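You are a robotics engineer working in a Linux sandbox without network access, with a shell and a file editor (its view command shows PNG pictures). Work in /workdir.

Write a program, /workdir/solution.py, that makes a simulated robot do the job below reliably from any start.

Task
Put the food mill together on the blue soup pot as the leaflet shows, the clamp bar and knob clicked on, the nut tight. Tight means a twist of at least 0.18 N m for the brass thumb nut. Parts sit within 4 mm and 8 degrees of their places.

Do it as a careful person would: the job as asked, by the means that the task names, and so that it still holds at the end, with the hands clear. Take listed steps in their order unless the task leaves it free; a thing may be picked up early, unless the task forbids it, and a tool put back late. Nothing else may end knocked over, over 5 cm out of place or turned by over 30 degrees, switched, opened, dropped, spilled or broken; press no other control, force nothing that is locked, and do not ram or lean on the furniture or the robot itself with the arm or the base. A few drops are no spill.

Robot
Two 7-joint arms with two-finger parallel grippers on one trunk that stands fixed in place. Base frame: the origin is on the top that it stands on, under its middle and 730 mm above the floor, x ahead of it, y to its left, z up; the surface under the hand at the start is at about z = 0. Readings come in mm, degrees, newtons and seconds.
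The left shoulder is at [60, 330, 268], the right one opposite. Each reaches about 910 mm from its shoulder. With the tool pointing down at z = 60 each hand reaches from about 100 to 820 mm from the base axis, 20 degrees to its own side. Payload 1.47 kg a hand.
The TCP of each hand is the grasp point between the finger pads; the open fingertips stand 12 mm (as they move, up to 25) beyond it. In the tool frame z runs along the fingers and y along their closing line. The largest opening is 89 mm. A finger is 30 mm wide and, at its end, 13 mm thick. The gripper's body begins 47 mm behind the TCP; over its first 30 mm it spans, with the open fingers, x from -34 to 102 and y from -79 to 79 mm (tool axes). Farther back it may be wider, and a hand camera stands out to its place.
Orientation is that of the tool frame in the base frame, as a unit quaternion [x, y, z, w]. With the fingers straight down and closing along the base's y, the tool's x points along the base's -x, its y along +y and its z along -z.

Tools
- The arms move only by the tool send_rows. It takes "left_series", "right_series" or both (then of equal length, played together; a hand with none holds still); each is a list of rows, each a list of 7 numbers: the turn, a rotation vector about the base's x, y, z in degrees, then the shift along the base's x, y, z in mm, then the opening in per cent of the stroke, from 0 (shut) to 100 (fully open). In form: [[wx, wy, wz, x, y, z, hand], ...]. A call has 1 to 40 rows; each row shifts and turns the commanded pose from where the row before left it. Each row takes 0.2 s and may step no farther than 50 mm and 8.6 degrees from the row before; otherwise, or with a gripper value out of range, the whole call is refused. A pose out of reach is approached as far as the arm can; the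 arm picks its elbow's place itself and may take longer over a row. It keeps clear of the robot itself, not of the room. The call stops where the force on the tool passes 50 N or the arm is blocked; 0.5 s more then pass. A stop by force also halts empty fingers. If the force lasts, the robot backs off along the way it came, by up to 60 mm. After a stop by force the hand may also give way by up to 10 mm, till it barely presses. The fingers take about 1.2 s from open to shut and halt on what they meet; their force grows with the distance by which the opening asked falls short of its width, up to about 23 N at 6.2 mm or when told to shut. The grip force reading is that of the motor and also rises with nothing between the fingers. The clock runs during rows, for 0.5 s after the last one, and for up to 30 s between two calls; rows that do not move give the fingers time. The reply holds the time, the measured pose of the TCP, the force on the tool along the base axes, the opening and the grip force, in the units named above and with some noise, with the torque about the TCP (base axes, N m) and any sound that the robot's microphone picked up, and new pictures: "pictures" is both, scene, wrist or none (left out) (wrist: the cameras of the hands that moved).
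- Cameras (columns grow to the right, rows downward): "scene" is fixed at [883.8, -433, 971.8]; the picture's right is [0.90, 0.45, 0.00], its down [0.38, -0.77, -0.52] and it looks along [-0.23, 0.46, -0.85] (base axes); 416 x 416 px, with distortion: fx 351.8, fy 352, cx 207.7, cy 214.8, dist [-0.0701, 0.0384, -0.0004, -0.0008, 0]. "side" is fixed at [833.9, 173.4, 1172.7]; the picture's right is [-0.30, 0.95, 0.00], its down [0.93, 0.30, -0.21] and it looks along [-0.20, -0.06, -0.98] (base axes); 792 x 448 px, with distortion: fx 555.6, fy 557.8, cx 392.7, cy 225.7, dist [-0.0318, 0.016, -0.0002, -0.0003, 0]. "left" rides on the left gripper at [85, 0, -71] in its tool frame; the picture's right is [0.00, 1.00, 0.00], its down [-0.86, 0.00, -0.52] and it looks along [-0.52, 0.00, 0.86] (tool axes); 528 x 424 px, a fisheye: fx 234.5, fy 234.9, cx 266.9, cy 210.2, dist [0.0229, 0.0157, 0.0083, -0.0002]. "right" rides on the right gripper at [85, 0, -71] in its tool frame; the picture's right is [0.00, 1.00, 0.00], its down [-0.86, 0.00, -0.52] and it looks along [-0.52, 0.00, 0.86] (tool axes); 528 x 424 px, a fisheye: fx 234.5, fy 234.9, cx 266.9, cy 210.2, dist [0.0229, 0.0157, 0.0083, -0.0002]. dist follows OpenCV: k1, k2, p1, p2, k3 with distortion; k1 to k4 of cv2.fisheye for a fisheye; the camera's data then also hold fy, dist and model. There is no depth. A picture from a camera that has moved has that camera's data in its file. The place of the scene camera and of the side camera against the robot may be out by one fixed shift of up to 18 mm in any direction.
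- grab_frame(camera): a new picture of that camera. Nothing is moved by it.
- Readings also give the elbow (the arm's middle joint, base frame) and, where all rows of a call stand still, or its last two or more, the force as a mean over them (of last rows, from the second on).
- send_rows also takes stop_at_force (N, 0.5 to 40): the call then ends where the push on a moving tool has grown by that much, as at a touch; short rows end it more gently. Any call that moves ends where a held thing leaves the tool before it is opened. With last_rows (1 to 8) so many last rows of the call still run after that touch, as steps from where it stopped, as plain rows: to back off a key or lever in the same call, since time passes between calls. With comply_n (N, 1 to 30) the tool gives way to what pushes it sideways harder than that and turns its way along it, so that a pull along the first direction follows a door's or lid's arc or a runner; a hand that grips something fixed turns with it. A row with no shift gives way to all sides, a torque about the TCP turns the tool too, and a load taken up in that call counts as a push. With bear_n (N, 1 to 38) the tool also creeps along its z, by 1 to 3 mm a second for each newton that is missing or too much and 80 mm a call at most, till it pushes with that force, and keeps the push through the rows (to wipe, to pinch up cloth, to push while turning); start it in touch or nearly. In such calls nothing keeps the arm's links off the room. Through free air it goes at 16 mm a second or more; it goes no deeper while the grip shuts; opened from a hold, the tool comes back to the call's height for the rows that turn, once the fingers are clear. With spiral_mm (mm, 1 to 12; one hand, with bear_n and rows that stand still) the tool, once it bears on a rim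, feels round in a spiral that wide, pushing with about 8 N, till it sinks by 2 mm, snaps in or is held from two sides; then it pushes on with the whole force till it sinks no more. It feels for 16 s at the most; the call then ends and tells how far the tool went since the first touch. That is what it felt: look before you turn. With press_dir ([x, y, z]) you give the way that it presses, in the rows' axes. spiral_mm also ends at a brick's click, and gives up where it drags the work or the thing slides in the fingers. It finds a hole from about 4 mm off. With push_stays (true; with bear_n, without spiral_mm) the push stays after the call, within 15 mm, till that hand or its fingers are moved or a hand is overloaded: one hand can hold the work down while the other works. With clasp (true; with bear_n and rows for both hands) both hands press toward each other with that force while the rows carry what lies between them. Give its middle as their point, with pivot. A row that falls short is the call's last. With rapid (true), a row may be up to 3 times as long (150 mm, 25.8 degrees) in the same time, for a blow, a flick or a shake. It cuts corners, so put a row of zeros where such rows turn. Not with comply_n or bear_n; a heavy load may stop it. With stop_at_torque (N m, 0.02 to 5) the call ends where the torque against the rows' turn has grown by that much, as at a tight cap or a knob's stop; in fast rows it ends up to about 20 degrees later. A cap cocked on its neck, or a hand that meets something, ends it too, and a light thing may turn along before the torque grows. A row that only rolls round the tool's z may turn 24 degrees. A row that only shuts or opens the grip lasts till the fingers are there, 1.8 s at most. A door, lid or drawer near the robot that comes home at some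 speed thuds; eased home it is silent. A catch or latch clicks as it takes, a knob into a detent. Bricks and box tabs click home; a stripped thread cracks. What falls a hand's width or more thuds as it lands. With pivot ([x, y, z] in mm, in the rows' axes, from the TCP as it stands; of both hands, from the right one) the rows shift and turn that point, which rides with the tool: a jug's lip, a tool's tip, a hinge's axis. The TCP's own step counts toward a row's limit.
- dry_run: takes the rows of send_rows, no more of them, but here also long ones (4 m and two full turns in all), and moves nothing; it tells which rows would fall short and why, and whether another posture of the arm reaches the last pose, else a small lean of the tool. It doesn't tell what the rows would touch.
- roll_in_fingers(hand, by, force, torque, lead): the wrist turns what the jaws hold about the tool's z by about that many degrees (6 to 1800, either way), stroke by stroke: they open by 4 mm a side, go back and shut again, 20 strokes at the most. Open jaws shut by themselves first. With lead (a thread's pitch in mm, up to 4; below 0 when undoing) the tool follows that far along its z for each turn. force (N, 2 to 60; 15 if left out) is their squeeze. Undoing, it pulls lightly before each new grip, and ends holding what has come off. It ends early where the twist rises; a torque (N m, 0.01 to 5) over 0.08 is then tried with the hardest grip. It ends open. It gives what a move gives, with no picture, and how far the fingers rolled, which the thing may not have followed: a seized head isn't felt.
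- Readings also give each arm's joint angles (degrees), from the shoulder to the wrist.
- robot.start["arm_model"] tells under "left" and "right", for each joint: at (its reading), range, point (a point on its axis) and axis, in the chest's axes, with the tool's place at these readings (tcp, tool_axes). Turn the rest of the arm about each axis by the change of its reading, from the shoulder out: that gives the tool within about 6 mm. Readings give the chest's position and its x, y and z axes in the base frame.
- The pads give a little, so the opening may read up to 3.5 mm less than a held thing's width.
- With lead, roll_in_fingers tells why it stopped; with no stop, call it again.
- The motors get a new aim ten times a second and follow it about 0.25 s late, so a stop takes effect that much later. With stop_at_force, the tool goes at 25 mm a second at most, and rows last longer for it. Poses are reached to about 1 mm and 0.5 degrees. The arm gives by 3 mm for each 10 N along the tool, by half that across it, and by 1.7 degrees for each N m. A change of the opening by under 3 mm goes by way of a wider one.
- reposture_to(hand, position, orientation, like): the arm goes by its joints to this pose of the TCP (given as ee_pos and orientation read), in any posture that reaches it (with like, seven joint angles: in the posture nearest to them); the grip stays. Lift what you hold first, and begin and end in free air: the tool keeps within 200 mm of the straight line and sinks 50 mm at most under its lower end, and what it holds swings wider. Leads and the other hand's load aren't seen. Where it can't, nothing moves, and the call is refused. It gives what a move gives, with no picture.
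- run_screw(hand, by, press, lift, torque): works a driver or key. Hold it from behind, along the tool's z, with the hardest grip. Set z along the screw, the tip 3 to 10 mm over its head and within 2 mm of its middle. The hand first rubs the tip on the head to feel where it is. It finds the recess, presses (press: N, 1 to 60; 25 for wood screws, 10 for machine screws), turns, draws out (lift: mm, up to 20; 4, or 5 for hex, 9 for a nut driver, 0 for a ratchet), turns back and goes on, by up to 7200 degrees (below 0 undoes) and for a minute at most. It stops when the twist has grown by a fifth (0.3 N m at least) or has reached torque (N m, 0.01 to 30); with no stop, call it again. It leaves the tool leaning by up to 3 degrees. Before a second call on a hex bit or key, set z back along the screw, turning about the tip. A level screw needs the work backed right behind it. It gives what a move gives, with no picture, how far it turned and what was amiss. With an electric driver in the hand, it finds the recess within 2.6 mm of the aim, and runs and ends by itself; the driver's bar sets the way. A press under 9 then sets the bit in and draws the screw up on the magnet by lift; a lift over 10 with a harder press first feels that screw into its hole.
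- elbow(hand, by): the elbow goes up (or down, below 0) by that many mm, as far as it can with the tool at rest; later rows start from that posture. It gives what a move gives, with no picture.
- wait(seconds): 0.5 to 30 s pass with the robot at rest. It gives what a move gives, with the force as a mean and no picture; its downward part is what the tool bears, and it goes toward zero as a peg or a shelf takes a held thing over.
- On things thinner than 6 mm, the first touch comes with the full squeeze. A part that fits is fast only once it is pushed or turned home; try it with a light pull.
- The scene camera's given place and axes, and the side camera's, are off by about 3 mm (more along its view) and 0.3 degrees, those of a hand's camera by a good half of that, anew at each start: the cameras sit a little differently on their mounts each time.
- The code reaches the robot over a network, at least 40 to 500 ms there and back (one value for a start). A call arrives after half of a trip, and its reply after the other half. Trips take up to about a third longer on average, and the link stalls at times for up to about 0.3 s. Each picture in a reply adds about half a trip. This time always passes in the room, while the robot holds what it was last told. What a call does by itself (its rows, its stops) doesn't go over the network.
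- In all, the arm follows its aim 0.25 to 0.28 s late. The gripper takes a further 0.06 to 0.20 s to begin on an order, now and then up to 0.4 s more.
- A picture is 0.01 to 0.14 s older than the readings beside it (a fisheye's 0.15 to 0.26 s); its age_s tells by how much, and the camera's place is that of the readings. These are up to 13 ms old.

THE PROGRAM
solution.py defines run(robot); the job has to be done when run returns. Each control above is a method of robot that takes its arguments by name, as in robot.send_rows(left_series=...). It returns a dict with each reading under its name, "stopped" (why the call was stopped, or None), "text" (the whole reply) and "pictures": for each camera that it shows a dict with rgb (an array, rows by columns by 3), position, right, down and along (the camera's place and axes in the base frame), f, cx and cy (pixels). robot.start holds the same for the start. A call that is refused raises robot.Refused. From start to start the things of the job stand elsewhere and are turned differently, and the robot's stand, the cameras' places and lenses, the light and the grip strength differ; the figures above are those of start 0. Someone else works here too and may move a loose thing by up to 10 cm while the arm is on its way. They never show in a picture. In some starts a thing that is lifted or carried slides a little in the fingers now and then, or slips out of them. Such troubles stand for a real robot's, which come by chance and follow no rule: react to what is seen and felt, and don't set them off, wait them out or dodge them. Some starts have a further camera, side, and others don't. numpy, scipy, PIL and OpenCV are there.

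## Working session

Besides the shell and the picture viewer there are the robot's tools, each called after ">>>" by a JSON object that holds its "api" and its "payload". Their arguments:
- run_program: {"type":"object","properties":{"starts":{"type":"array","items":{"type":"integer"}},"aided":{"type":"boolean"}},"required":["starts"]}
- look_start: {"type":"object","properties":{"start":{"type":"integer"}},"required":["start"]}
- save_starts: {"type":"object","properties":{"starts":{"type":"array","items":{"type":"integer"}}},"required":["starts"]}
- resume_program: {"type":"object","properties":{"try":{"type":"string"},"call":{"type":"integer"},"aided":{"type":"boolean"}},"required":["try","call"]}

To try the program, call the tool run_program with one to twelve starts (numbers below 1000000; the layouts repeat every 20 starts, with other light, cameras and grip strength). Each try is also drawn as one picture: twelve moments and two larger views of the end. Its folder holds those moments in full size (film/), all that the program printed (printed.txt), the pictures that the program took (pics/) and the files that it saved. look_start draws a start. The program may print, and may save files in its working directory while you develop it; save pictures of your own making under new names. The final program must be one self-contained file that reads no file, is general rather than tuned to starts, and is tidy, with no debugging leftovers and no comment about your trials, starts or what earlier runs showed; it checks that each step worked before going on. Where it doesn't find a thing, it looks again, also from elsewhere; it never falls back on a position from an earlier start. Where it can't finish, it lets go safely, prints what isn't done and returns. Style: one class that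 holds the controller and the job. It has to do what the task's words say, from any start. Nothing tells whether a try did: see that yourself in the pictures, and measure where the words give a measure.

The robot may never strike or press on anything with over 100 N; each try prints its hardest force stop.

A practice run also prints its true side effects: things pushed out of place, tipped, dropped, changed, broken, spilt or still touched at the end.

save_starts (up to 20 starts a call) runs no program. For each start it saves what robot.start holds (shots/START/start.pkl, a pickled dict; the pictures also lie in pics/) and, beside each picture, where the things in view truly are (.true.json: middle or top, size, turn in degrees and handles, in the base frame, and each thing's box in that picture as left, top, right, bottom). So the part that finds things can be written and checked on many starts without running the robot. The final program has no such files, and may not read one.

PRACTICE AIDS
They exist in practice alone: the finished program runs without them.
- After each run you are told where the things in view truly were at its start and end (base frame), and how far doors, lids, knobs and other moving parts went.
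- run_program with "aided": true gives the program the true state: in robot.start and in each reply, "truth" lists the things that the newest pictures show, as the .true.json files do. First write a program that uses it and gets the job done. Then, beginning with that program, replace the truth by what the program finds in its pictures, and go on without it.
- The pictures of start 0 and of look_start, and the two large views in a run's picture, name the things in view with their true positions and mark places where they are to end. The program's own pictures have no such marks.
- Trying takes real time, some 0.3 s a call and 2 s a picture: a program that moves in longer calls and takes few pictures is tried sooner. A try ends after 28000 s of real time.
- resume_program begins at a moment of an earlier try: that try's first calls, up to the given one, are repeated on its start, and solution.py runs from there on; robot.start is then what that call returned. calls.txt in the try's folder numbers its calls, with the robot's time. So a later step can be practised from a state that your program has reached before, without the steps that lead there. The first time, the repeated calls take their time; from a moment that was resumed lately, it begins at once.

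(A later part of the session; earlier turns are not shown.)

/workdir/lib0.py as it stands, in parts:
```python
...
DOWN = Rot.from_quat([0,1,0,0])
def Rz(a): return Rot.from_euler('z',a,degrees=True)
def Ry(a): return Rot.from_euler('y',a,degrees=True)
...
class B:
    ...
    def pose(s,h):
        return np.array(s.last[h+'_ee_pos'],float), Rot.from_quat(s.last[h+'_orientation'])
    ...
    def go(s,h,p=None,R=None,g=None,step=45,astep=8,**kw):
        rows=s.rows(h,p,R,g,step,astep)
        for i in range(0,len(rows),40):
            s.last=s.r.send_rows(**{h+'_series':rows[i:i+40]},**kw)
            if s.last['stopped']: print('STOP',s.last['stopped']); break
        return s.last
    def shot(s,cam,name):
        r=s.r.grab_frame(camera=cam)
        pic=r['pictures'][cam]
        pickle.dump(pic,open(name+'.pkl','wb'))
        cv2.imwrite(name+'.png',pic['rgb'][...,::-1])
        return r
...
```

>>> {"api": "run_program", "payload": {"starts": [0], "aided": true}}

```text
start 0: the program ran to its end; ended at 31 s after 23 calls; force stops 0; side effects: none; picture: runs/003_start0/film.png
truly, at the start (base frame, mm): enamel soup pot middle [458.0, 177.0, 45.0], turned -172.0 degrees; mill hopper middle [485.0, -150.0, 44.0], turned -90.0 degrees; sieve disc middle [481.0, 386.0, 22.0], turned 71.0 degrees; mill paddle middle [370.0, 564.0, 62.0], turned 105.0 degrees; coil spring middle [626.0, -343.0, 15.0], turned 176.0 degrees; crank arm middle [641.0, 536.0, 28.0], turned -97.0 degrees; clamp bar middle [633.0, 271.0, 20.0], turned 109.0 degrees; brass thumb nut middle [690.0, 133.0, 8.0], turned -134.0 degrees; crank knob middle [601.0, -241.0, 28.0], turned 142.0 degrees; beech board middle [530.0, -140.0, 5.0], turned 90.0 degrees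; leaflet middle [221.0, 256.0, 133.0], turned 91.0 degrees; beech board middle [522.0, 462.0, 15.0], turned 86.0 degrees
truly, at the end (base frame, mm): enamel soup pot middle [458.0, 177.0, 45.0], turned -172.0 degrees; mill hopper middle [485.0, -150.0, 44.0], turned -90.0 degrees; sieve disc middle [481.0, 386.0, 22.0], turned 71.0 degrees; mill paddle middle [370.0, 564.0, 62.0], turned 105.0 degrees; coil spring middle [626.0, -343.0, 15.0], turned 176.0 degrees; crank arm middle [641.0, 536.0, 28.0], turned -97.0 degrees; clamp bar middle [633.0, 271.0, 20.0], turned 109.0 degrees; brass thumb nut middle [690.0, 133.0, 8.0], turned -134.0 degrees; crank knob middle [601.0, -241.0, 28.0], turned 142.0 degrees; leaflet middle [221.0, 256.0, 133.0], turned 91.0 degrees; beech board middle [522.0, 462.0, 15.0], turned 86.0 degrees; beech board middle [530.0, -140.0, 5.0], turned 90.0 degrees
74.0, -141.2]
right_elbow: [92.4, -400.0, 552.4]
left joints allow a turn about the tool's z of: [190.0, -170.0]
chest position: [0.1, 0.1, 267.9]
chest axes: [[1.0, 0.0, 0.0], [0.0, 1.0, 0.0], [0.0, 0.0, 1.0]]
[16.0, -12.6, -4.8, 123.3, 1.4, 84.1, 10.1] [48.2, 335.8, 564.0]
[21.9, -10.3, 3.9, 124.3, 6.8, 80.0, 22.7] [58.7, 325.9, 566.0]
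[11.8, -18.6, -14.1, 131.4, -4.9, 81.9, -0.8] [17.9, 350.6, 564.1]
[17.2, -17.4, -5.6, 130.6, 1.5, 81.5, 10.7] [25.5, 344.5, 564.1]
[23.1, -1.1, 2.3, 132.1, 6.7, 62.9, 20.7] [103.4, 310.7, 562.7]
[15.9, -6.2, -4.6, 137.5, 2.3, 63.4, 9.1] [82.3, 328.8, 565.4]
[8.2, -9.4, -12.5, 138.5, -3.3, 65.6, -3.0] [63.9, 343.4, 567.6]
dict_keys(['stopped', 'text', 'taken', 'truth', 'pictures'])
taken
[{'name': 'enamel soup pot', 'centre': [458.0, 177.0, 45.0], 'size': [142.0, 142.0, 90.0], 'yaw': -172.0, 'tilt': 0, 'foot_top_z': [0.0, 90.0]}, {'name': 'mill hopper', 'centre': [485.0, -150.0, 44.0], 'size': [251.0, 170.0, 70.0], 'yaw': -90.0, 'tilt': 0, 'foot_top_z': [9.0, 79.0], 'handles': [[485.0, -240.0, 57.0]]}, {'name': 'sieve disc', 'centre': [481.0, 386.0, 22.0], 'size': [118.0, 118.0, 26.0], 'yaw': 71.0, 'tilt': 0, 'foot_top_z': [9.0, 35.0], 'handles': [[481.0, 386.0, 25.0]]}, {'name': 'mill paddle', 'centre': [370.0, 564.0, 62.0], 'size': [108.0, 108.0, 113.0], 'yaw': 105.0, 'tilt': 12, 'foot_top_z': [-7.0, 132.0], 'handles': [[368.0, 564.0, 71.0]]}, {'name': 'coil spring', 'centre': [626.0, -343.0, 15.0], 'size': [20.0, 19.0, 30.0], 'yaw': 176.0, 'tilt': 0, 'foot_top_z': [0.0, 30.0]}, {'name': 'crank arm', 'centre': [641.0, 536.0, 28.0], 'size': [83.0, 22.0, 30.0], 'yaw': -97.0, 'tilt': 6, 'foot_top_z': [9.0, 47.0]}, {'name': 'clamp bar', 'centre': [633.0, 271.0, 20.0], 'size': [181.0, 27.0, 31.0], 'yaw': 109.0, 'tilt': 3, 'foot_top_z': [0.0, 40.0]}, {'name': 'brass thumb nut', 'centre': [690.0, 133.0, 8.0], 'size': [28.0, 27.0, 16.0], 'yaw': -134.0, 'tilt': 0, 'foot_top_z': [0.0, 16.0]}, {'name': 'crank knob', 'centre': [601.0, -241.0, 28.0], 'size': [27.0, 26.0, 38.0], 'yaw': 142.0, 'tilt': 0, 'foot_top_z': [9.0, 47.0]}, {'name': 'leaflet', 'centre': [221.0, 256.0, 133.0],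 'size': [420.0, 193.0, 265.0], 'yaw': 91.0, 'tilt': 0, 'foot_top_z': [0.0, 265.0]}, {'name': 'beech board', 'centre': [522.0, 462.0, 15.0], 'size': [300.0, 280.0, 29.0], 'yaw': 86.0, 'tilt': 0, 'foot_top_z': [0.0, 29.0]}, {'name': 'beech board', 'centre': [530.0, -140.0, 5.0], 'size': [300.0, 280.0, 9.0], 'yaw': 90.0, 'tilt': 0, 'foot_top_z': [0.0, 9.0]}]
```

```bash
cd /workdir; ls runs/003_start0 runs/003_start0/*; cat runs/003_start0/calls.txt | head -30
```

```text
runs/003_start0/calls.txt
runs/003_start0/film.png
runs/003_start0/leaf0.pkl
runs/003_start0/leaf0.png
runs/003_start0/leaf1.pkl
runs/003_start0/leaf1.png
runs/003_start0/leaf2.pkl
runs/003_start0/leaf2.png
runs/003_start0/leaf3.pkl
runs/003_start0/leaf3.png
runs/003_start0/leaf4.pkl
runs/003_start0/leaf4.png
runs/003_start0/leaf5.pkl
runs/003_start0/leaf5.png
runs/003_start0/leaf6.pkl
runs/003_start0/leaf6.png
runs/003_start0/printed.txt
runs/003_start0/solution.py

runs/003_start0:
calls.txt
film
film.png
leaf0.pkl
leaf0.png
leaf1.pkl
leaf1.png
leaf2.pkl
leaf2.png
leaf3.pkl
leaf3.png
leaf4.pkl
leaf4.png
leaf5.pkl
leaf5.png
leaf6.pkl
leaf6.png
pics
printed.txt
solution.py

runs/003_start0/film:
00_0s.png
01_6s.png
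02_6s.png
03_13s.png
04_13s.png
05_19s.png
06_19s.png
07_24s.png
08_24s.png
09_31s.png
10_31s.png
11_31s.png

runs/003_start0/pics:
000_left.json
000_left.png
000_right.json
000_right.png
000_scene.json
000_scene.png
000_side.json
000_side.png
006_left.json
006_left.png
010_left.json
010_left.png
013_left.json
013_left.png
017_left.json
017_left.png
020_left.json
020_left.png
024_left.json
024_left.png
028_left.json
028_left.png
1 3.1 s send_rows
2 6.2 s send_rows
3 7.5 s send_rows
4 8.8 s wait
5 9.0 s grab_frame
6 11.2 s send_rows
7 12.5 s wait
8 12.7 s grab_frame
9 15.3 s send_rows
10 16.5 s wait
11 16.8 s grab_frame
12 19.0 s send_rows
13 20.1 s wait
14 20.4 s grab_frame
15 22.8 s send_rows
16 24.0 s wait
17 24.2 s grab_frame
18 26.4 s send_rows
19 27.6 s wait
20 27.8 s grab_frame
21 29.3 s send_rows
22 30.5 s wait
23 30.7 s grab_frame
```

```bash
cd /workdir; cat > cam.py <<'EOF'
import numpy as np, cv2
def project(pic,P):
    P=np.asarray(P,float); d=P-np.asarray(pic['position'])
    x=d@np.asarray(pic['right']); y=d@np.asarray(pic['down']); z=d@np.asarray(pic['along'])
    k=pic['dist']
    if pic['model']=='fisheye':
        r=np.hypot(x,y)+1e-9; t=np.arctan2(r,z); t2=t*t
        td=t*(1+t2*(k[0]+t2*(k[1]+t2*(k[2]+t2*k[3]))))
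        u=x/r*td; v=y/r*td
    else:
        a=x/z;b=y/z;r2=a*a+b*b; g=1+r2*(k[0]+r2*(k[1]+r2*k[4]))
        u=a*g+2*k[2]*a*b+k[3]*(r2+2*a*a); v=b*g+k[2]*(r2+2*b*b)+2*k[3]*a*b
    return np.stack([u*pic['f']+pic['cx'],v*pic['fy']+pic['cy']],-1)
def rays(pic,uv):
    uv=np.asarray(uv,float); sh=uv.shape[:-1]
    K=np.array([[pic['f'],0,pic['cx']],[0,pic['fy'],pic['cy']],[0,0,1]])
    q=uv.reshape(-1,1,2)
    if pic['model']=='fisheye':
        u=(q[:,0,0]-pic['cx'])/pic['f']; v=(q[:,0,1]-pic['cy'])/pic['fy']; td=np.hypot(u,v)+1e-12; t=td.copy(); k=pic['dist']
        for _ in range(8):
            t2=t*t; t=t-(t*(1+t2*(k[0]+t2*(k[1]+t2*(k[2]+t2*k[3]))))-td)/(1+t2*(3*k[0]+t2*(5*k[1]+t2*(7*k[2]+t2*9*k[3]))))
        c=np.stack([u/td*np.sin(t),v/td*np.sin(t),np.cos(t)],-1)
    else:
        n=cv2.undistortPoints(q,K,np.asarray(pic['dist'],float))[:,0]; c=np.c_[n,np.ones(len(n))]; c/=np.linalg.norm(c,axis=1,keepdims=True)
    return (c@np.array([pic['right'],pic['down'],pic['along']])).reshape(*sh,3)
def onplane(pic,uv,z):
    d=rays(pic,uv); p=np.asarray(pic['position']); return p+d*((z-p[2])/d[...,2])[...,None]
def warp(pic,o,ex,ey,w,h,interp=cv2.INTER_CUBIC):
    j,i=np.meshgrid(np.arange(w),np.arange(h))
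    P=np.asarray(o,float)+j[...,None]*np.asarray(ex,float)+i[...,None]*np.asarray(ey,float)
    uv=project(pic,P).astype(np.float32)
    return cv2.remap(pic['rgb'],uv[...,0],uv[...,1],interp)
def view(pic,target,half,n=600):
    """pinhole re-view centred on target, +-half mm there"""
    p=np.asarray(pic['position']); a=np.asarray(target,float)-p; a/=np.linalg.norm(a)
    r=np.cross(a,[0,0,1.]) 
    if np.linalg.norm(r)<0.15: r=np.asarray(pic['right'])-a*(a@pic['right'])
    r/=np.linalg.norm(r); d=np.cross(a,r); s=2*half/n
    return warp(pic,np.asarray(target)-r*half-d*half,r*s,d*s,n,n)
EOF
python3 -c "
from cam import *
import pickle
# leaflet plane: bottom edge x~317,z=0; top x~125,z=265
up=np.array([-170,0,265.]);up/=np.linalg.norm(up)
for i in range(7):
    p=pickle.load(open(f'runs/003_start0/leaf{i}.pkl','rb'))
    s=0.3
    im=warp(p,np.array([317,256-230,0])+up*340,[0,s,0],-up*s,int(460/s),int(360/s))
    cv2.imwrite(f'v/l{i}.png',im[...,::-1])
"
```

```text
(no output)
```

View /workdir/v/l3.png

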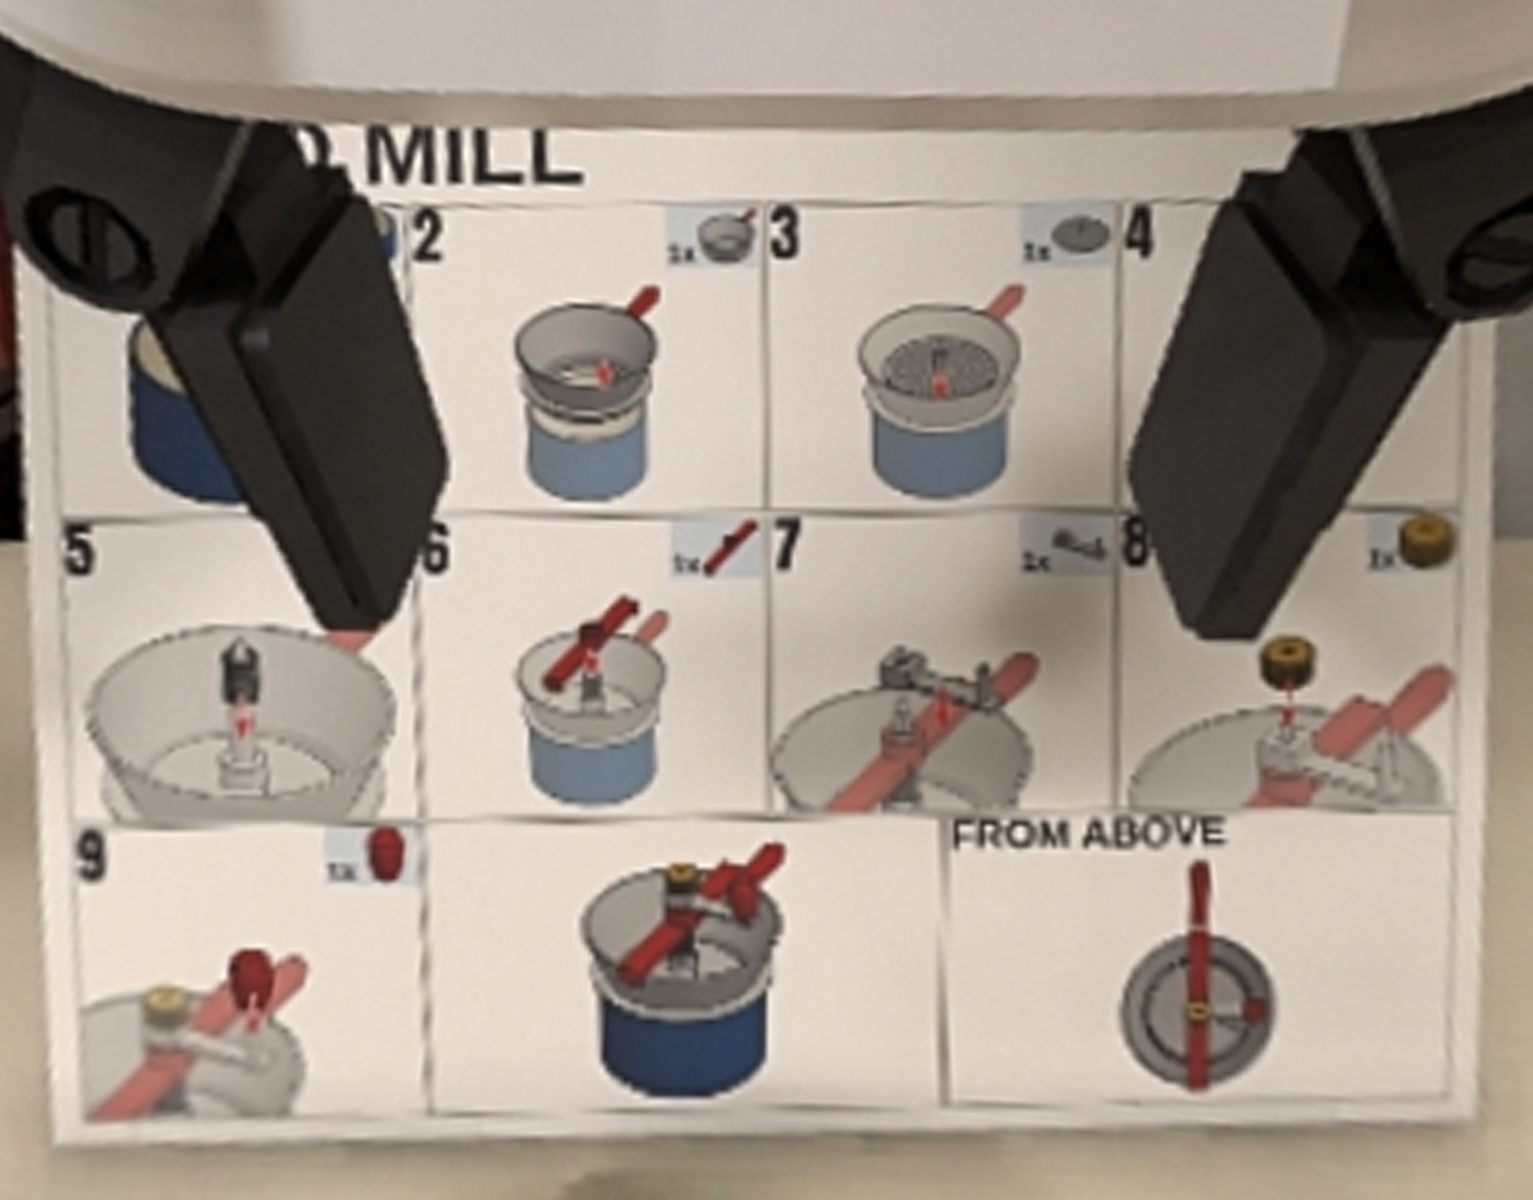

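```bash
cd /workdir; python3 -c "
import cv2,numpy as np
a=cv2.imread('v/l2.png')[150:850,760:1500]; b=cv2.imread('v/l1.png')[150:850,30:770]
c=cv2.imread('v/l5.png')[750:1150,400:1500]; 
top=np.hstack([b,a]); c=cv2.resize(c,(top.shape[1],int(400*top.shape[1]/1100)))
cv2.imwrite('v/a.png',np.vstack([top,c]))
"
```

```text
(no output)
```

View /workdir/v/a.png

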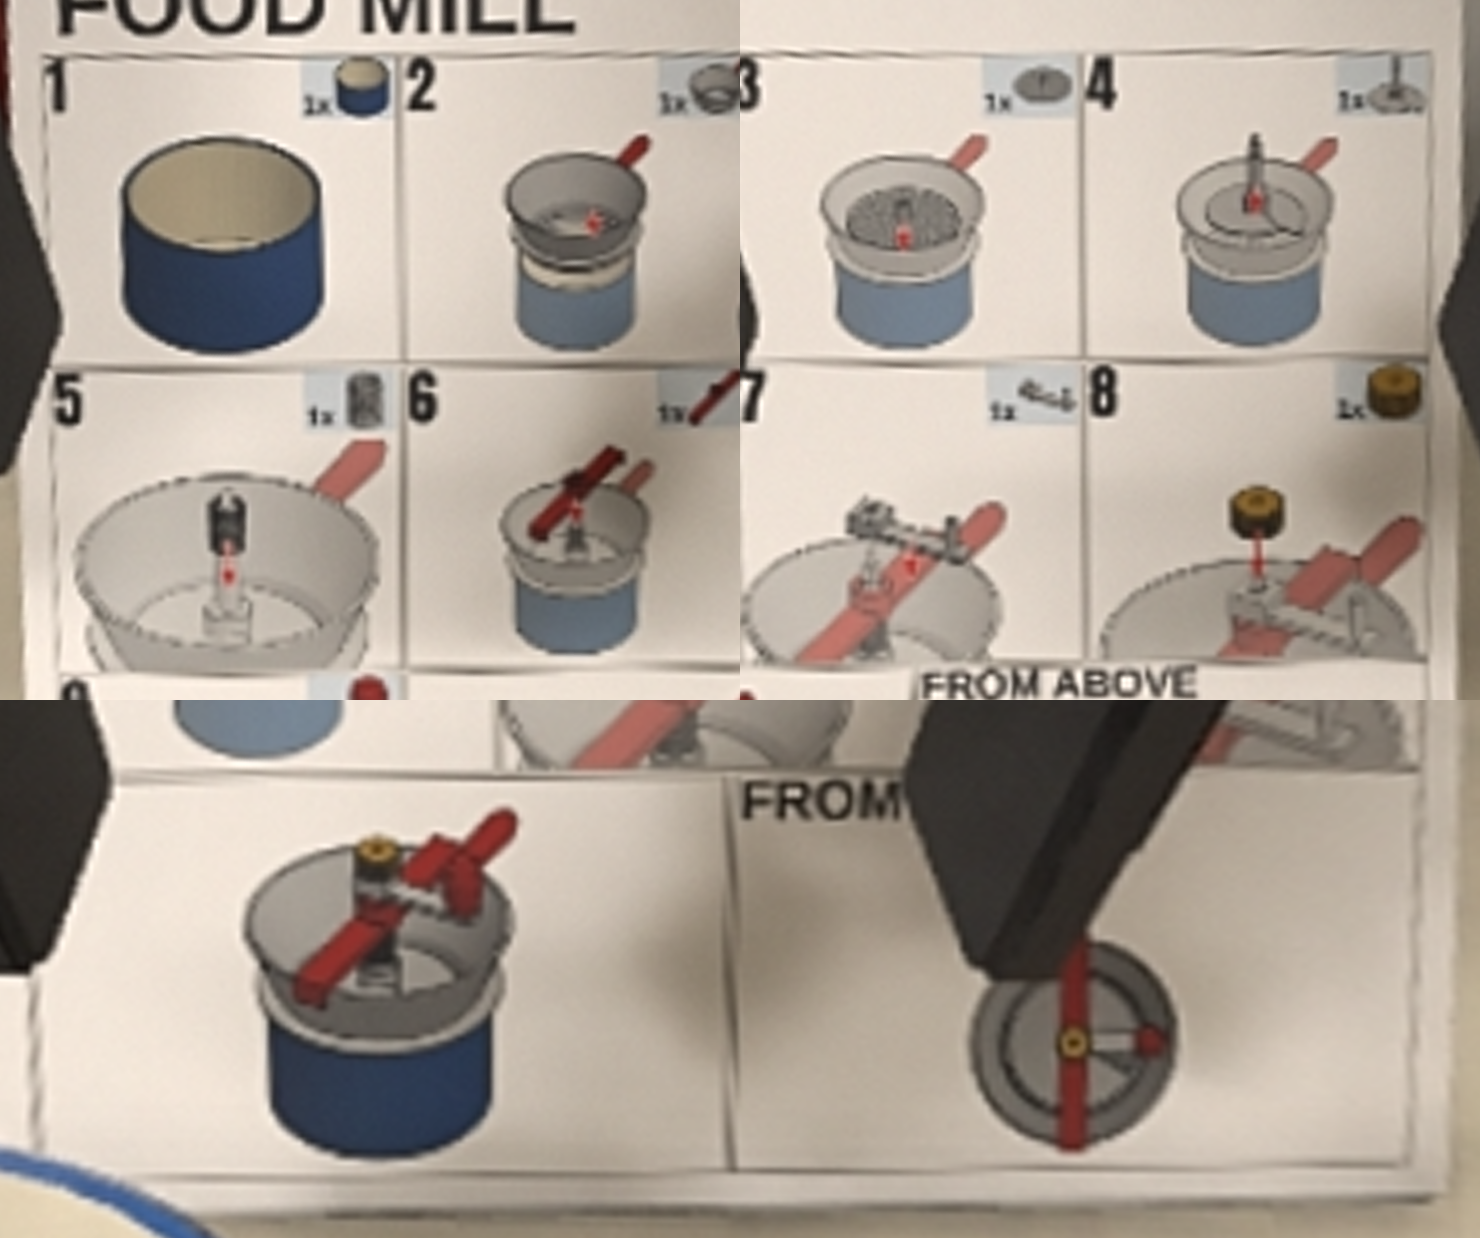

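```bash
cd /workdir; cat >> lib0.py <<'EOF'
    def yaw(s,h):
        p,R=s.pose(h); x=R.apply([-1,0,0]); y=math.degrees(math.atan2(x[1],x[0]))
        j=s.last[h+'_joint angles'][6]
        az=math.degrees(math.atan2(p[1]-(330 if h=='left' else -330),p[0]-60))
        est= az+180+j if h=='left' else az-180-j
        return y+360*round((est-y)/360)
    def fly(s,h,p,yaw,pitch=0,g=None,safe=200):
        p0,_=s.pose(h); y0=s.yaw(h)
        z=max(safe,p[2])
        if p0[2]<z-5: s.go(h,[p0[0],p0[1],z],Rz(y0)*DOWN)
        p0,_=s.pose(h)
        n=int(abs(yaw-y0)//120)+1
        for i in range(1,n+1):
            q=p0+(np.array([p[0],p[1],z])-p0)*i/n
            s.go(h,q,Rz(y0+(yaw-y0)*i/n)*DOWN,g)
        s.go(h,p,Rz(yaw)*Ry(pitch)*DOWN,g)
    def truth(s):
        return {t['name']:t for t in s.r.start['truth']}
EOF
cat lib0.py > solution.py; cat >> solution.py <<'EOF'
import time
def run(robot):
    b=B(robot); T=b.truth()
    b.go('right',[350,-400,330],Rz(-60)*DOWN)
    for h,names in (('left',['sieve disc','mill paddle','crank arm','clamp bar','brass thumb nut','enamel soup pot']),('right',['mill hopper','crank knob','coil spring'])):
        sg=1 if h=='left' else -1
        for nm in names:
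            t=T[nm]; c=np.array(t['centre']); top=t['foot_top_z'][1]; key=nm.split()[-1]
            if nm=='mill paddle': top=120
            if nm=='mill hopper': c=c+[0,40,0]
            k=0
            for yaw in (90,180,270):
                yw=sg*yaw
                f=Rz(yw).apply([1,0,0])
                if nm in('mill hopper','enamel soup pot'):
                    ps=[np.array([*(c[:2]+f[:2]*-70),top+40])]
                    if yaw==180: ps.append(np.array([*(c[:2]+f[:2]*70),top+40]))
                elif nm=='mill paddle':
                    ps=[np.array([*(c[:2]+f[:2]*-10),top-10])]
                    if yaw==180: ps.append(np.array([*(c[:2]+f[:2]*85),top+15]))
                else:
                    ps=[np.array([*(c[:2]+f[:2]*-10),max(top+10,50)])]
                    if yaw==180: ps.append(np.array([*(c[:2]+f[:2]*85),max(top+10,55)]))
                for p in ps:
                    b.fly(h,p,yw,safe=170)
                    b.last=b.r.wait(seconds=0.5)
                    print(nm,k,b.last[h+'_ee_pos'],b.last[h+'_joint angles'],b.last[h+'_elbow'])
                    b.shot(h,f'{key}{k}'); k+=1
        if h=='left': b.fly('left',[400,450,330],90,safe=330)
EOF
```

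```text
(no output)
```

>>> {"api": "run_program", "payload": {"starts": [8], "aided": true}}

```text
start 8: the program ran to its end; ended at 287 s after 187 calls; force stops 0; side effects: none; picture: runs/004_start8/film.png
truly, at the start (base frame, mm): enamel soup pot middle [456.0, 93.0, 45.0], turned -172.0 degrees; mill hopper middle [473.0, -284.0, 44.0], turned -89.0 degrees; sieve disc middle [439.0, 267.0, 22.0], turned 8.0 degrees; mill paddle middle [536.0, 484.0, 65.0], turned 82.0 degrees; coil spring middle [695.0, -179.0, 15.0], turned -27.0 degrees; crank arm middle [688.0, 383.0, 15.0], turned 89.0 degrees; clamp bar middle [700.0, 167.0, 16.0], turned 101.0 degrees; brass thumb nut middle [599.0, -360.0, 17.0], turned -142.0 degrees; crank knob middle [629.0, 55.0, 19.0], turned -110.0 degrees; leaflet middle [245.0, 148.0, 133.0], turned 89.0 degrees; beech board middle [520.0, 340.0, 15.0], turned 90.0 degrees; beech board middle [517.0, -273.0, 5.0], turned 91.0 degrees
truly, at the end (base frame, mm): enamel soup pot middle [456.0, 93.0, 45.0], turned -172.0 degrees; mill hopper middle [473.0, -284.0, 44.0], turned -89.0 degrees; sieve disc middle [439.0, 267.0, 22.0], turned 8.0 degrees; mill paddle middle [536.0, 484.0, 65.0], turned 82.0 degrees; coil spring middle [695.0, -179.0, 15.0], turned -27.0 degrees; crank arm middle [688.0, 383.0, 15.0], turned 89.0 degrees; clamp bar middle [700.0, 167.0, 16.0], turned 101.0 degrees; brass thumb nut middle [599.0, -360.0, 17.0], turned -142.0 degrees; crank knob middle [673.0, -22.0, 19.0], turned -110.0 degrees; beech board middle [517.0, -273.0, 5.0], turned 91.0 degrees; beech board middle [520.0, 340.0, 15.0], turned 90.0 degrees; leaflet middle [245.0, 148.0, 133.0], turned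 89.0 degrees
3.1, 41.0, 60.8, 61.9] [309.8, 250.7, 412.7]
clamp bar 0 [702.7, 157.7, 52.9] [25.3, 51.0, -15.6, 72.1, 14.1, 58.6, -81.9] [300.3, 231.6, 412.5]
clamp bar 1 [712.6, 163.1, 48.9] [31.9, 56.1, -28.8, 67.9, 26.8, 62.2, 1.7] [299.9, 208.8, 391.8]
clamp bar 2 [613.5, 169.2, 57.6] [44.0, 37.2, -32.4, 100.9, 25.3, 49.5, 0.2] [232.4, 202.6, 474.0]
clamp bar 3 [701.7, 173.3, 51.1] [40.6, 57.7, -42.8, 72.6, 39.5, 64.1, 84.7] [290.2, 181.7, 393.0]
brass thumb nut 0 [654.9, -53.8, 166.6] [37.7, 67.4, -23.9, 23.4, 21.9, 90.9, 42.2] [304.5, 171.6, 334.8]
brass thumb nut 1 [651.1, -61.8, 163.5] [36.2, 65.0, -10.6, 27.3, 9.6, 88.0, 44.6] [298.0, 167.8, 347.3]
brass thumb nut 2 [641.7, -79.1, 163.2] [37.0, 68.1, -9.9, 21.7, 9.2, 90.1, 45.7] [299.5, 162.1, 329.6]
brass thumb nut 3 [638.5, -81.9, 166.7] [37.4, 67.4, -10.0, 22.3, 9.2, 90.2, 47.5] [295.7, 163.2, 334.9]
enamel soup pot 0 [456.9, 22.5, 129.2] [25.0, 13.2, 13.4, 118.0, -3.9, 49.2, -49.4] [160.7, 273.9, 543.9]
enamel soup pot 1 [526.4, 95.3, 129.2] [24.8, 16.3, 2.1, 113.3, -1.1, 50.3, 27.9] [178.5, 273.3, 533.9]
enamel soup pot 2 [385.0, 92.2, 130.4] [28.7, -4.6, 7.5, 139.5, 0.8, 45.0, 35.7] [79.7, 311.3, 563.4]
enamel soup pot 3 [455.1, 164.7, 128.9] [16.4, 0.1, 6.4, 134.4, -0.3, 45.3, 112.8] [107.8, 311.9, 562.9]
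mill hopper 0 [472.3, -174.7, 118.3] [32.0, 3.5, -11.5, 132.5, 1.0, 43.9, -69.9] [125.5, -301.1, 557.5]
mill hopper 1 [542.3, -242.1, 119.0] [25.9, 12.4, -16.0, 121.3, 4.4, 47.0, 7.1] [166.8, -294.7, 541.8]
mill hopper 2 [404.4, -244.1, 117.4] [31.0, -12.2, -17.2, 149.3, -5.3, 42.8, 18.3] [56.9, -349.6, 566.4]
mill hopper 3 [469.9, -313.9, 121.6] [14.9, -2.2, -12.6, 138.5, -0.6, 43.6, 93.0] [100.5, -328.5, 562.8]
crank knob 0 [629.5, 63.5, 48.9] [28.3, 58.2, 11.7, 58.9, -11.0, 63.9, -50.3] [295.5, -192.1, 380.2]
crank knob 1 [641.3, 54.2, 49.0] [34.2, 59.4, -1.2, 55.9, 0.8, 65.0, 33.3] [290.4, -174.7, 372.2]
crank knob 2 [544.4, 55.2, 52.4] [38.3, 40.2, 0.1, 89.4, 0.2, 50.3, 38.5] [241.5, -186.6, 456.0]
crank knob 3 [628.7, 44.1, 50.6] [41.4, 54.9, -13.5, 65.1, 12.6, 61.4, 117.0] [270.6, -161.7, 395.7]
coil spring 0 [693.1, -168.9, 52.5] [6.7, 47.8, 10.9, 76.9, -9.8, 56.2, -70.7] [307.2, -293.8, 426.7]
coil spring 1 [705.3, -181.1, 52.0] [15.0, 49.4, -3.0, 73.4, 2.6, 57.3, 11.6] [306.5, -263.6, 417.0]
coil spring 2 [609.3, -180.6, 58.7] [17.2, 31.0, -2.3, 103.9, 1.9, 45.1, 14.2] [249.7, -275.6, 490.6]
coil spring 3 [695.0, -188.8, 50.6] [24.1, 48.1, -16.4, 78.0, 14.6, 56.0, 94.7] [295.2, -242.0, 426.5]
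```

```bash
cd /workdir; cat runs/004*/printed.txt | head -60
```

```text
sieve disc 0 [443.2, 259.1, 47.3] [62.0, 8.2, -50.0, 145.4, 12.7, 29.8, -88.9] [129.7, 282.1, 550.7]
sieve disc 1 [449.3, 266.2, 52.0] [49.7, 6.7, -39.6, 144.4, 8.8, 30.8, 2.5] [134.8, 294.9, 554.7]
sieve disc 2 [354.3, 265.7, 54.7] [48.2, -14.2, -39.8, 162.4, -18.1, 29.7, 25.4] [63.4, 377.6, 562.2]
sieve disc 3 [439.5, 277.4, 48.6] [31.3, 4.3, -22.9, 146.9, 3.3, 29.1, 95.2] [130.4, 310.8, 556.3]
mill paddle 0 [535.4, 471.2, 109.8] [21.3, 17.6, -39.6, 120.2, 15.2, 47.0, -117.4] [193.0, 313.6, 536.5]
mill paddle 1 [545.0, 484.4, 110.5] [29.5, 24.3, -50.7, 116.2, 24.0, 50.6, -34.6] [210.5, 292.3, 521.8]
mill paddle 2 [451.6, 485.9, 134.1] [43.6, -3.6, -65.1, 135.4, -4.3, 46.2, -18.5] [95.5, 362.0, 560.0]
mill paddle 3 [535.9, 494.0, 111.2] [34.1, 25.6, -57.1, 117.9, 28.0, 50.7, 51.0] [210.6, 280.4, 521.3]
crank arm 0 [690.1, 374.7, 50.8] [9.1, 44.4, -17.6, 84.7, 15.6, 53.3, -103.3] [300.2, 305.1, 442.2]
crank arm 1 [696.6, 378.8, 50.1] [19.0, 49.7, -32.7, 81.3, 29.3, 57.7, -20.5] [306.7, 276.3, 422.6]
crank arm 2 [601.9, 383.4, 53.0] [27.4, 33.5, -36.3, 109.5, 26.8, 45.6, -23.2] [250.1, 264.0, 491.0]
crank arm 3 [688.3, 393.3, 51.3] [26.2, 53.3, -45.4, 83.1, 41.0, 60.8, 61.9] [309.8, 250.7, 412.7]
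clamp bar 0 [702.7, 157.7, 52.9] [25.3, 51.0, -15.6, 72.1, 14.1, 58.6, -81.9] [300.3, 231.6, 412.5]
clamp bar 1 [712.6, 163.1, 48.9] [31.9, 56.1, -28.8, 67.9, 26.8, 62.2, 1.7] [299.9, 208.8, 391.8]
clamp bar 2 [613.5, 169.2, 57.6] [44.0, 37.2, -32.4, 100.9, 25.3, 49.5, 0.2] [232.4, 202.6, 474.0]
clamp bar 3 [701.7, 173.3, 51.1] [40.6, 57.7, -42.8, 72.6, 39.5, 64.1, 84.7] [290.2, 181.7, 393.0]
brass thumb nut 0 [654.9, -53.8, 166.6] [37.7, 67.4, -23.9, 23.4, 21.9, 90.9, 42.2] [304.5, 171.6, 334.8]
brass thumb nut 1 [651.1, -61.8, 163.5] [36.2, 65.0, -10.6, 27.3, 9.6, 88.0, 44.6] [298.0, 167.8, 347.3]
brass thumb nut 2 [641.7, -79.1, 163.2] [37.0, 68.1, -9.9, 21.7, 9.2, 90.1, 45.7] [299.5, 162.1, 329.6]
brass thumb nut 3 [638.5, -81.9, 166.7] [37.4, 67.4, -10.0, 22.3, 9.2, 90.2, 47.5] [295.7, 163.2, 334.9]
enamel soup pot 0 [456.9, 22.5, 129.2] [25.0, 13.2, 13.4, 118.0, -3.9, 49.2, -49.4] [160.7, 273.9, 543.9]
enamel soup pot 1 [526.4, 95.3, 129.2] [24.8, 16.3, 2.1, 113.3, -1.1, 50.3, 27.9] [178.5, 273.3, 533.9]
enamel soup pot 2 [385.0, 92.2, 130.4] [28.7, -4.6, 7.5, 139.5, 0.8, 45.0, 35.7] [79.7, 311.3, 563.4]
enamel soup pot 3 [455.1, 164.7, 128.9] [16.4, 0.1, 6.4, 134.4, -0.3, 45.3, 112.8] [107.8, 311.9, 562.9]
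mill hopper 0 [472.3, -174.7, 118.3] [32.0, 3.5, -11.5, 132.5, 1.0, 43.9, -69.9] [125.5, -301.1, 557.5]
mill hopper 1 [542.3, -242.1, 119.0] [25.9, 12.4, -16.0, 121.3, 4.4, 47.0, 7.1] [166.8, -294.7, 541.8]
mill hopper 2 [404.4, -244.1, 117.4] [31.0, -12.2, -17.2, 149.3, -5.3, 42.8, 18.3] [56.9, -349.6, 566.4]
mill hopper 3 [469.9, -313.9, 121.6] [14.9, -2.2, -12.6, 138.5, -0.6, 43.6, 93.0] [100.5, -328.5, 562.8]
crank knob 0 [629.5, 63.5, 48.9] [28.3, 58.2, 11.7, 58.9, -11.0, 63.9, -50.3] [295.5, -192.1, 380.2]
crank knob 1 [641.3, 54.2, 49.0] [34.2, 59.4, -1.2, 55.9, 0.8, 65.0, 33.3] [290.4, -174.7, 372.2]
crank knob 2 [544.4, 55.2, 52.4] [38.3, 40.2, 0.1, 89.4, 0.2, 50.3, 38.5] [241.5, -186.6, 456.0]
crank knob 3 [628.7, 44.1, 50.6] [41.4, 54.9, -13.5, 65.1, 12.6, 61.4, 117.0] [270.6, -161.7, 395.7]
coil spring 0 [693.1, -168.9, 52.5] [6.7, 47.8, 10.9, 76.9, -9.8, 56.2, -70.7] [307.2, -293.8, 426.7]
coil spring 1 [705.3, -181.1, 52.0] [15.0, 49.4, -3.0, 73.4, 2.6, 57.3, 11.6] [306.5, -263.6, 417.0]
coil spring 2 [609.3, -180.6, 58.7] [17.2, 31.0, -2.3, 103.9, 1.9, 45.1, 14.2] [249.7, -275.6, 490.6]
coil spring 3 [695.0, -188.8, 50.6] [24.1, 48.1, -16.4, 78.0, 14.6, 56.0, 94.7] [295.2, -242.0, 426.5]
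```

```bash
cd /workdir; cat > sheet.py <<'EOF'
from cam import *
import pickle,sys
def L(run,n): return pickle.load(open(f'runs/{run}/{n}.pkl','rb'))
def sheet(ims,cols,out='v/a.png'):
    ims=list(ims)
    while len(ims)%cols: ims.append(np.zeros_like(ims[0]))
    cv2.imwrite(out,np.vstack([np.hstack(ims[i:i+cols]) for i in range(0,len(ims),cols)])[...,::-1])
EOF
python3 -c "
from sheet import *
r='004_start8'
sheet([view(L(r,f'hopper{i}'),[473,-255,50],120,750) for i in range(4)],2)
sheet([view(L(r,f'disc{i}'),[439,267,20],65,500) for i in range(4)]+[view(L(r,f'pot{i}'),[456,93,60],100,500) for i in (1,2)],3,'v/b.png')
sheet([view(L(r,f'paddle{i}'),[536,484,60],70,750) for i in range(4)],2,'v/c.png')
"
```

```text
(no output)
```

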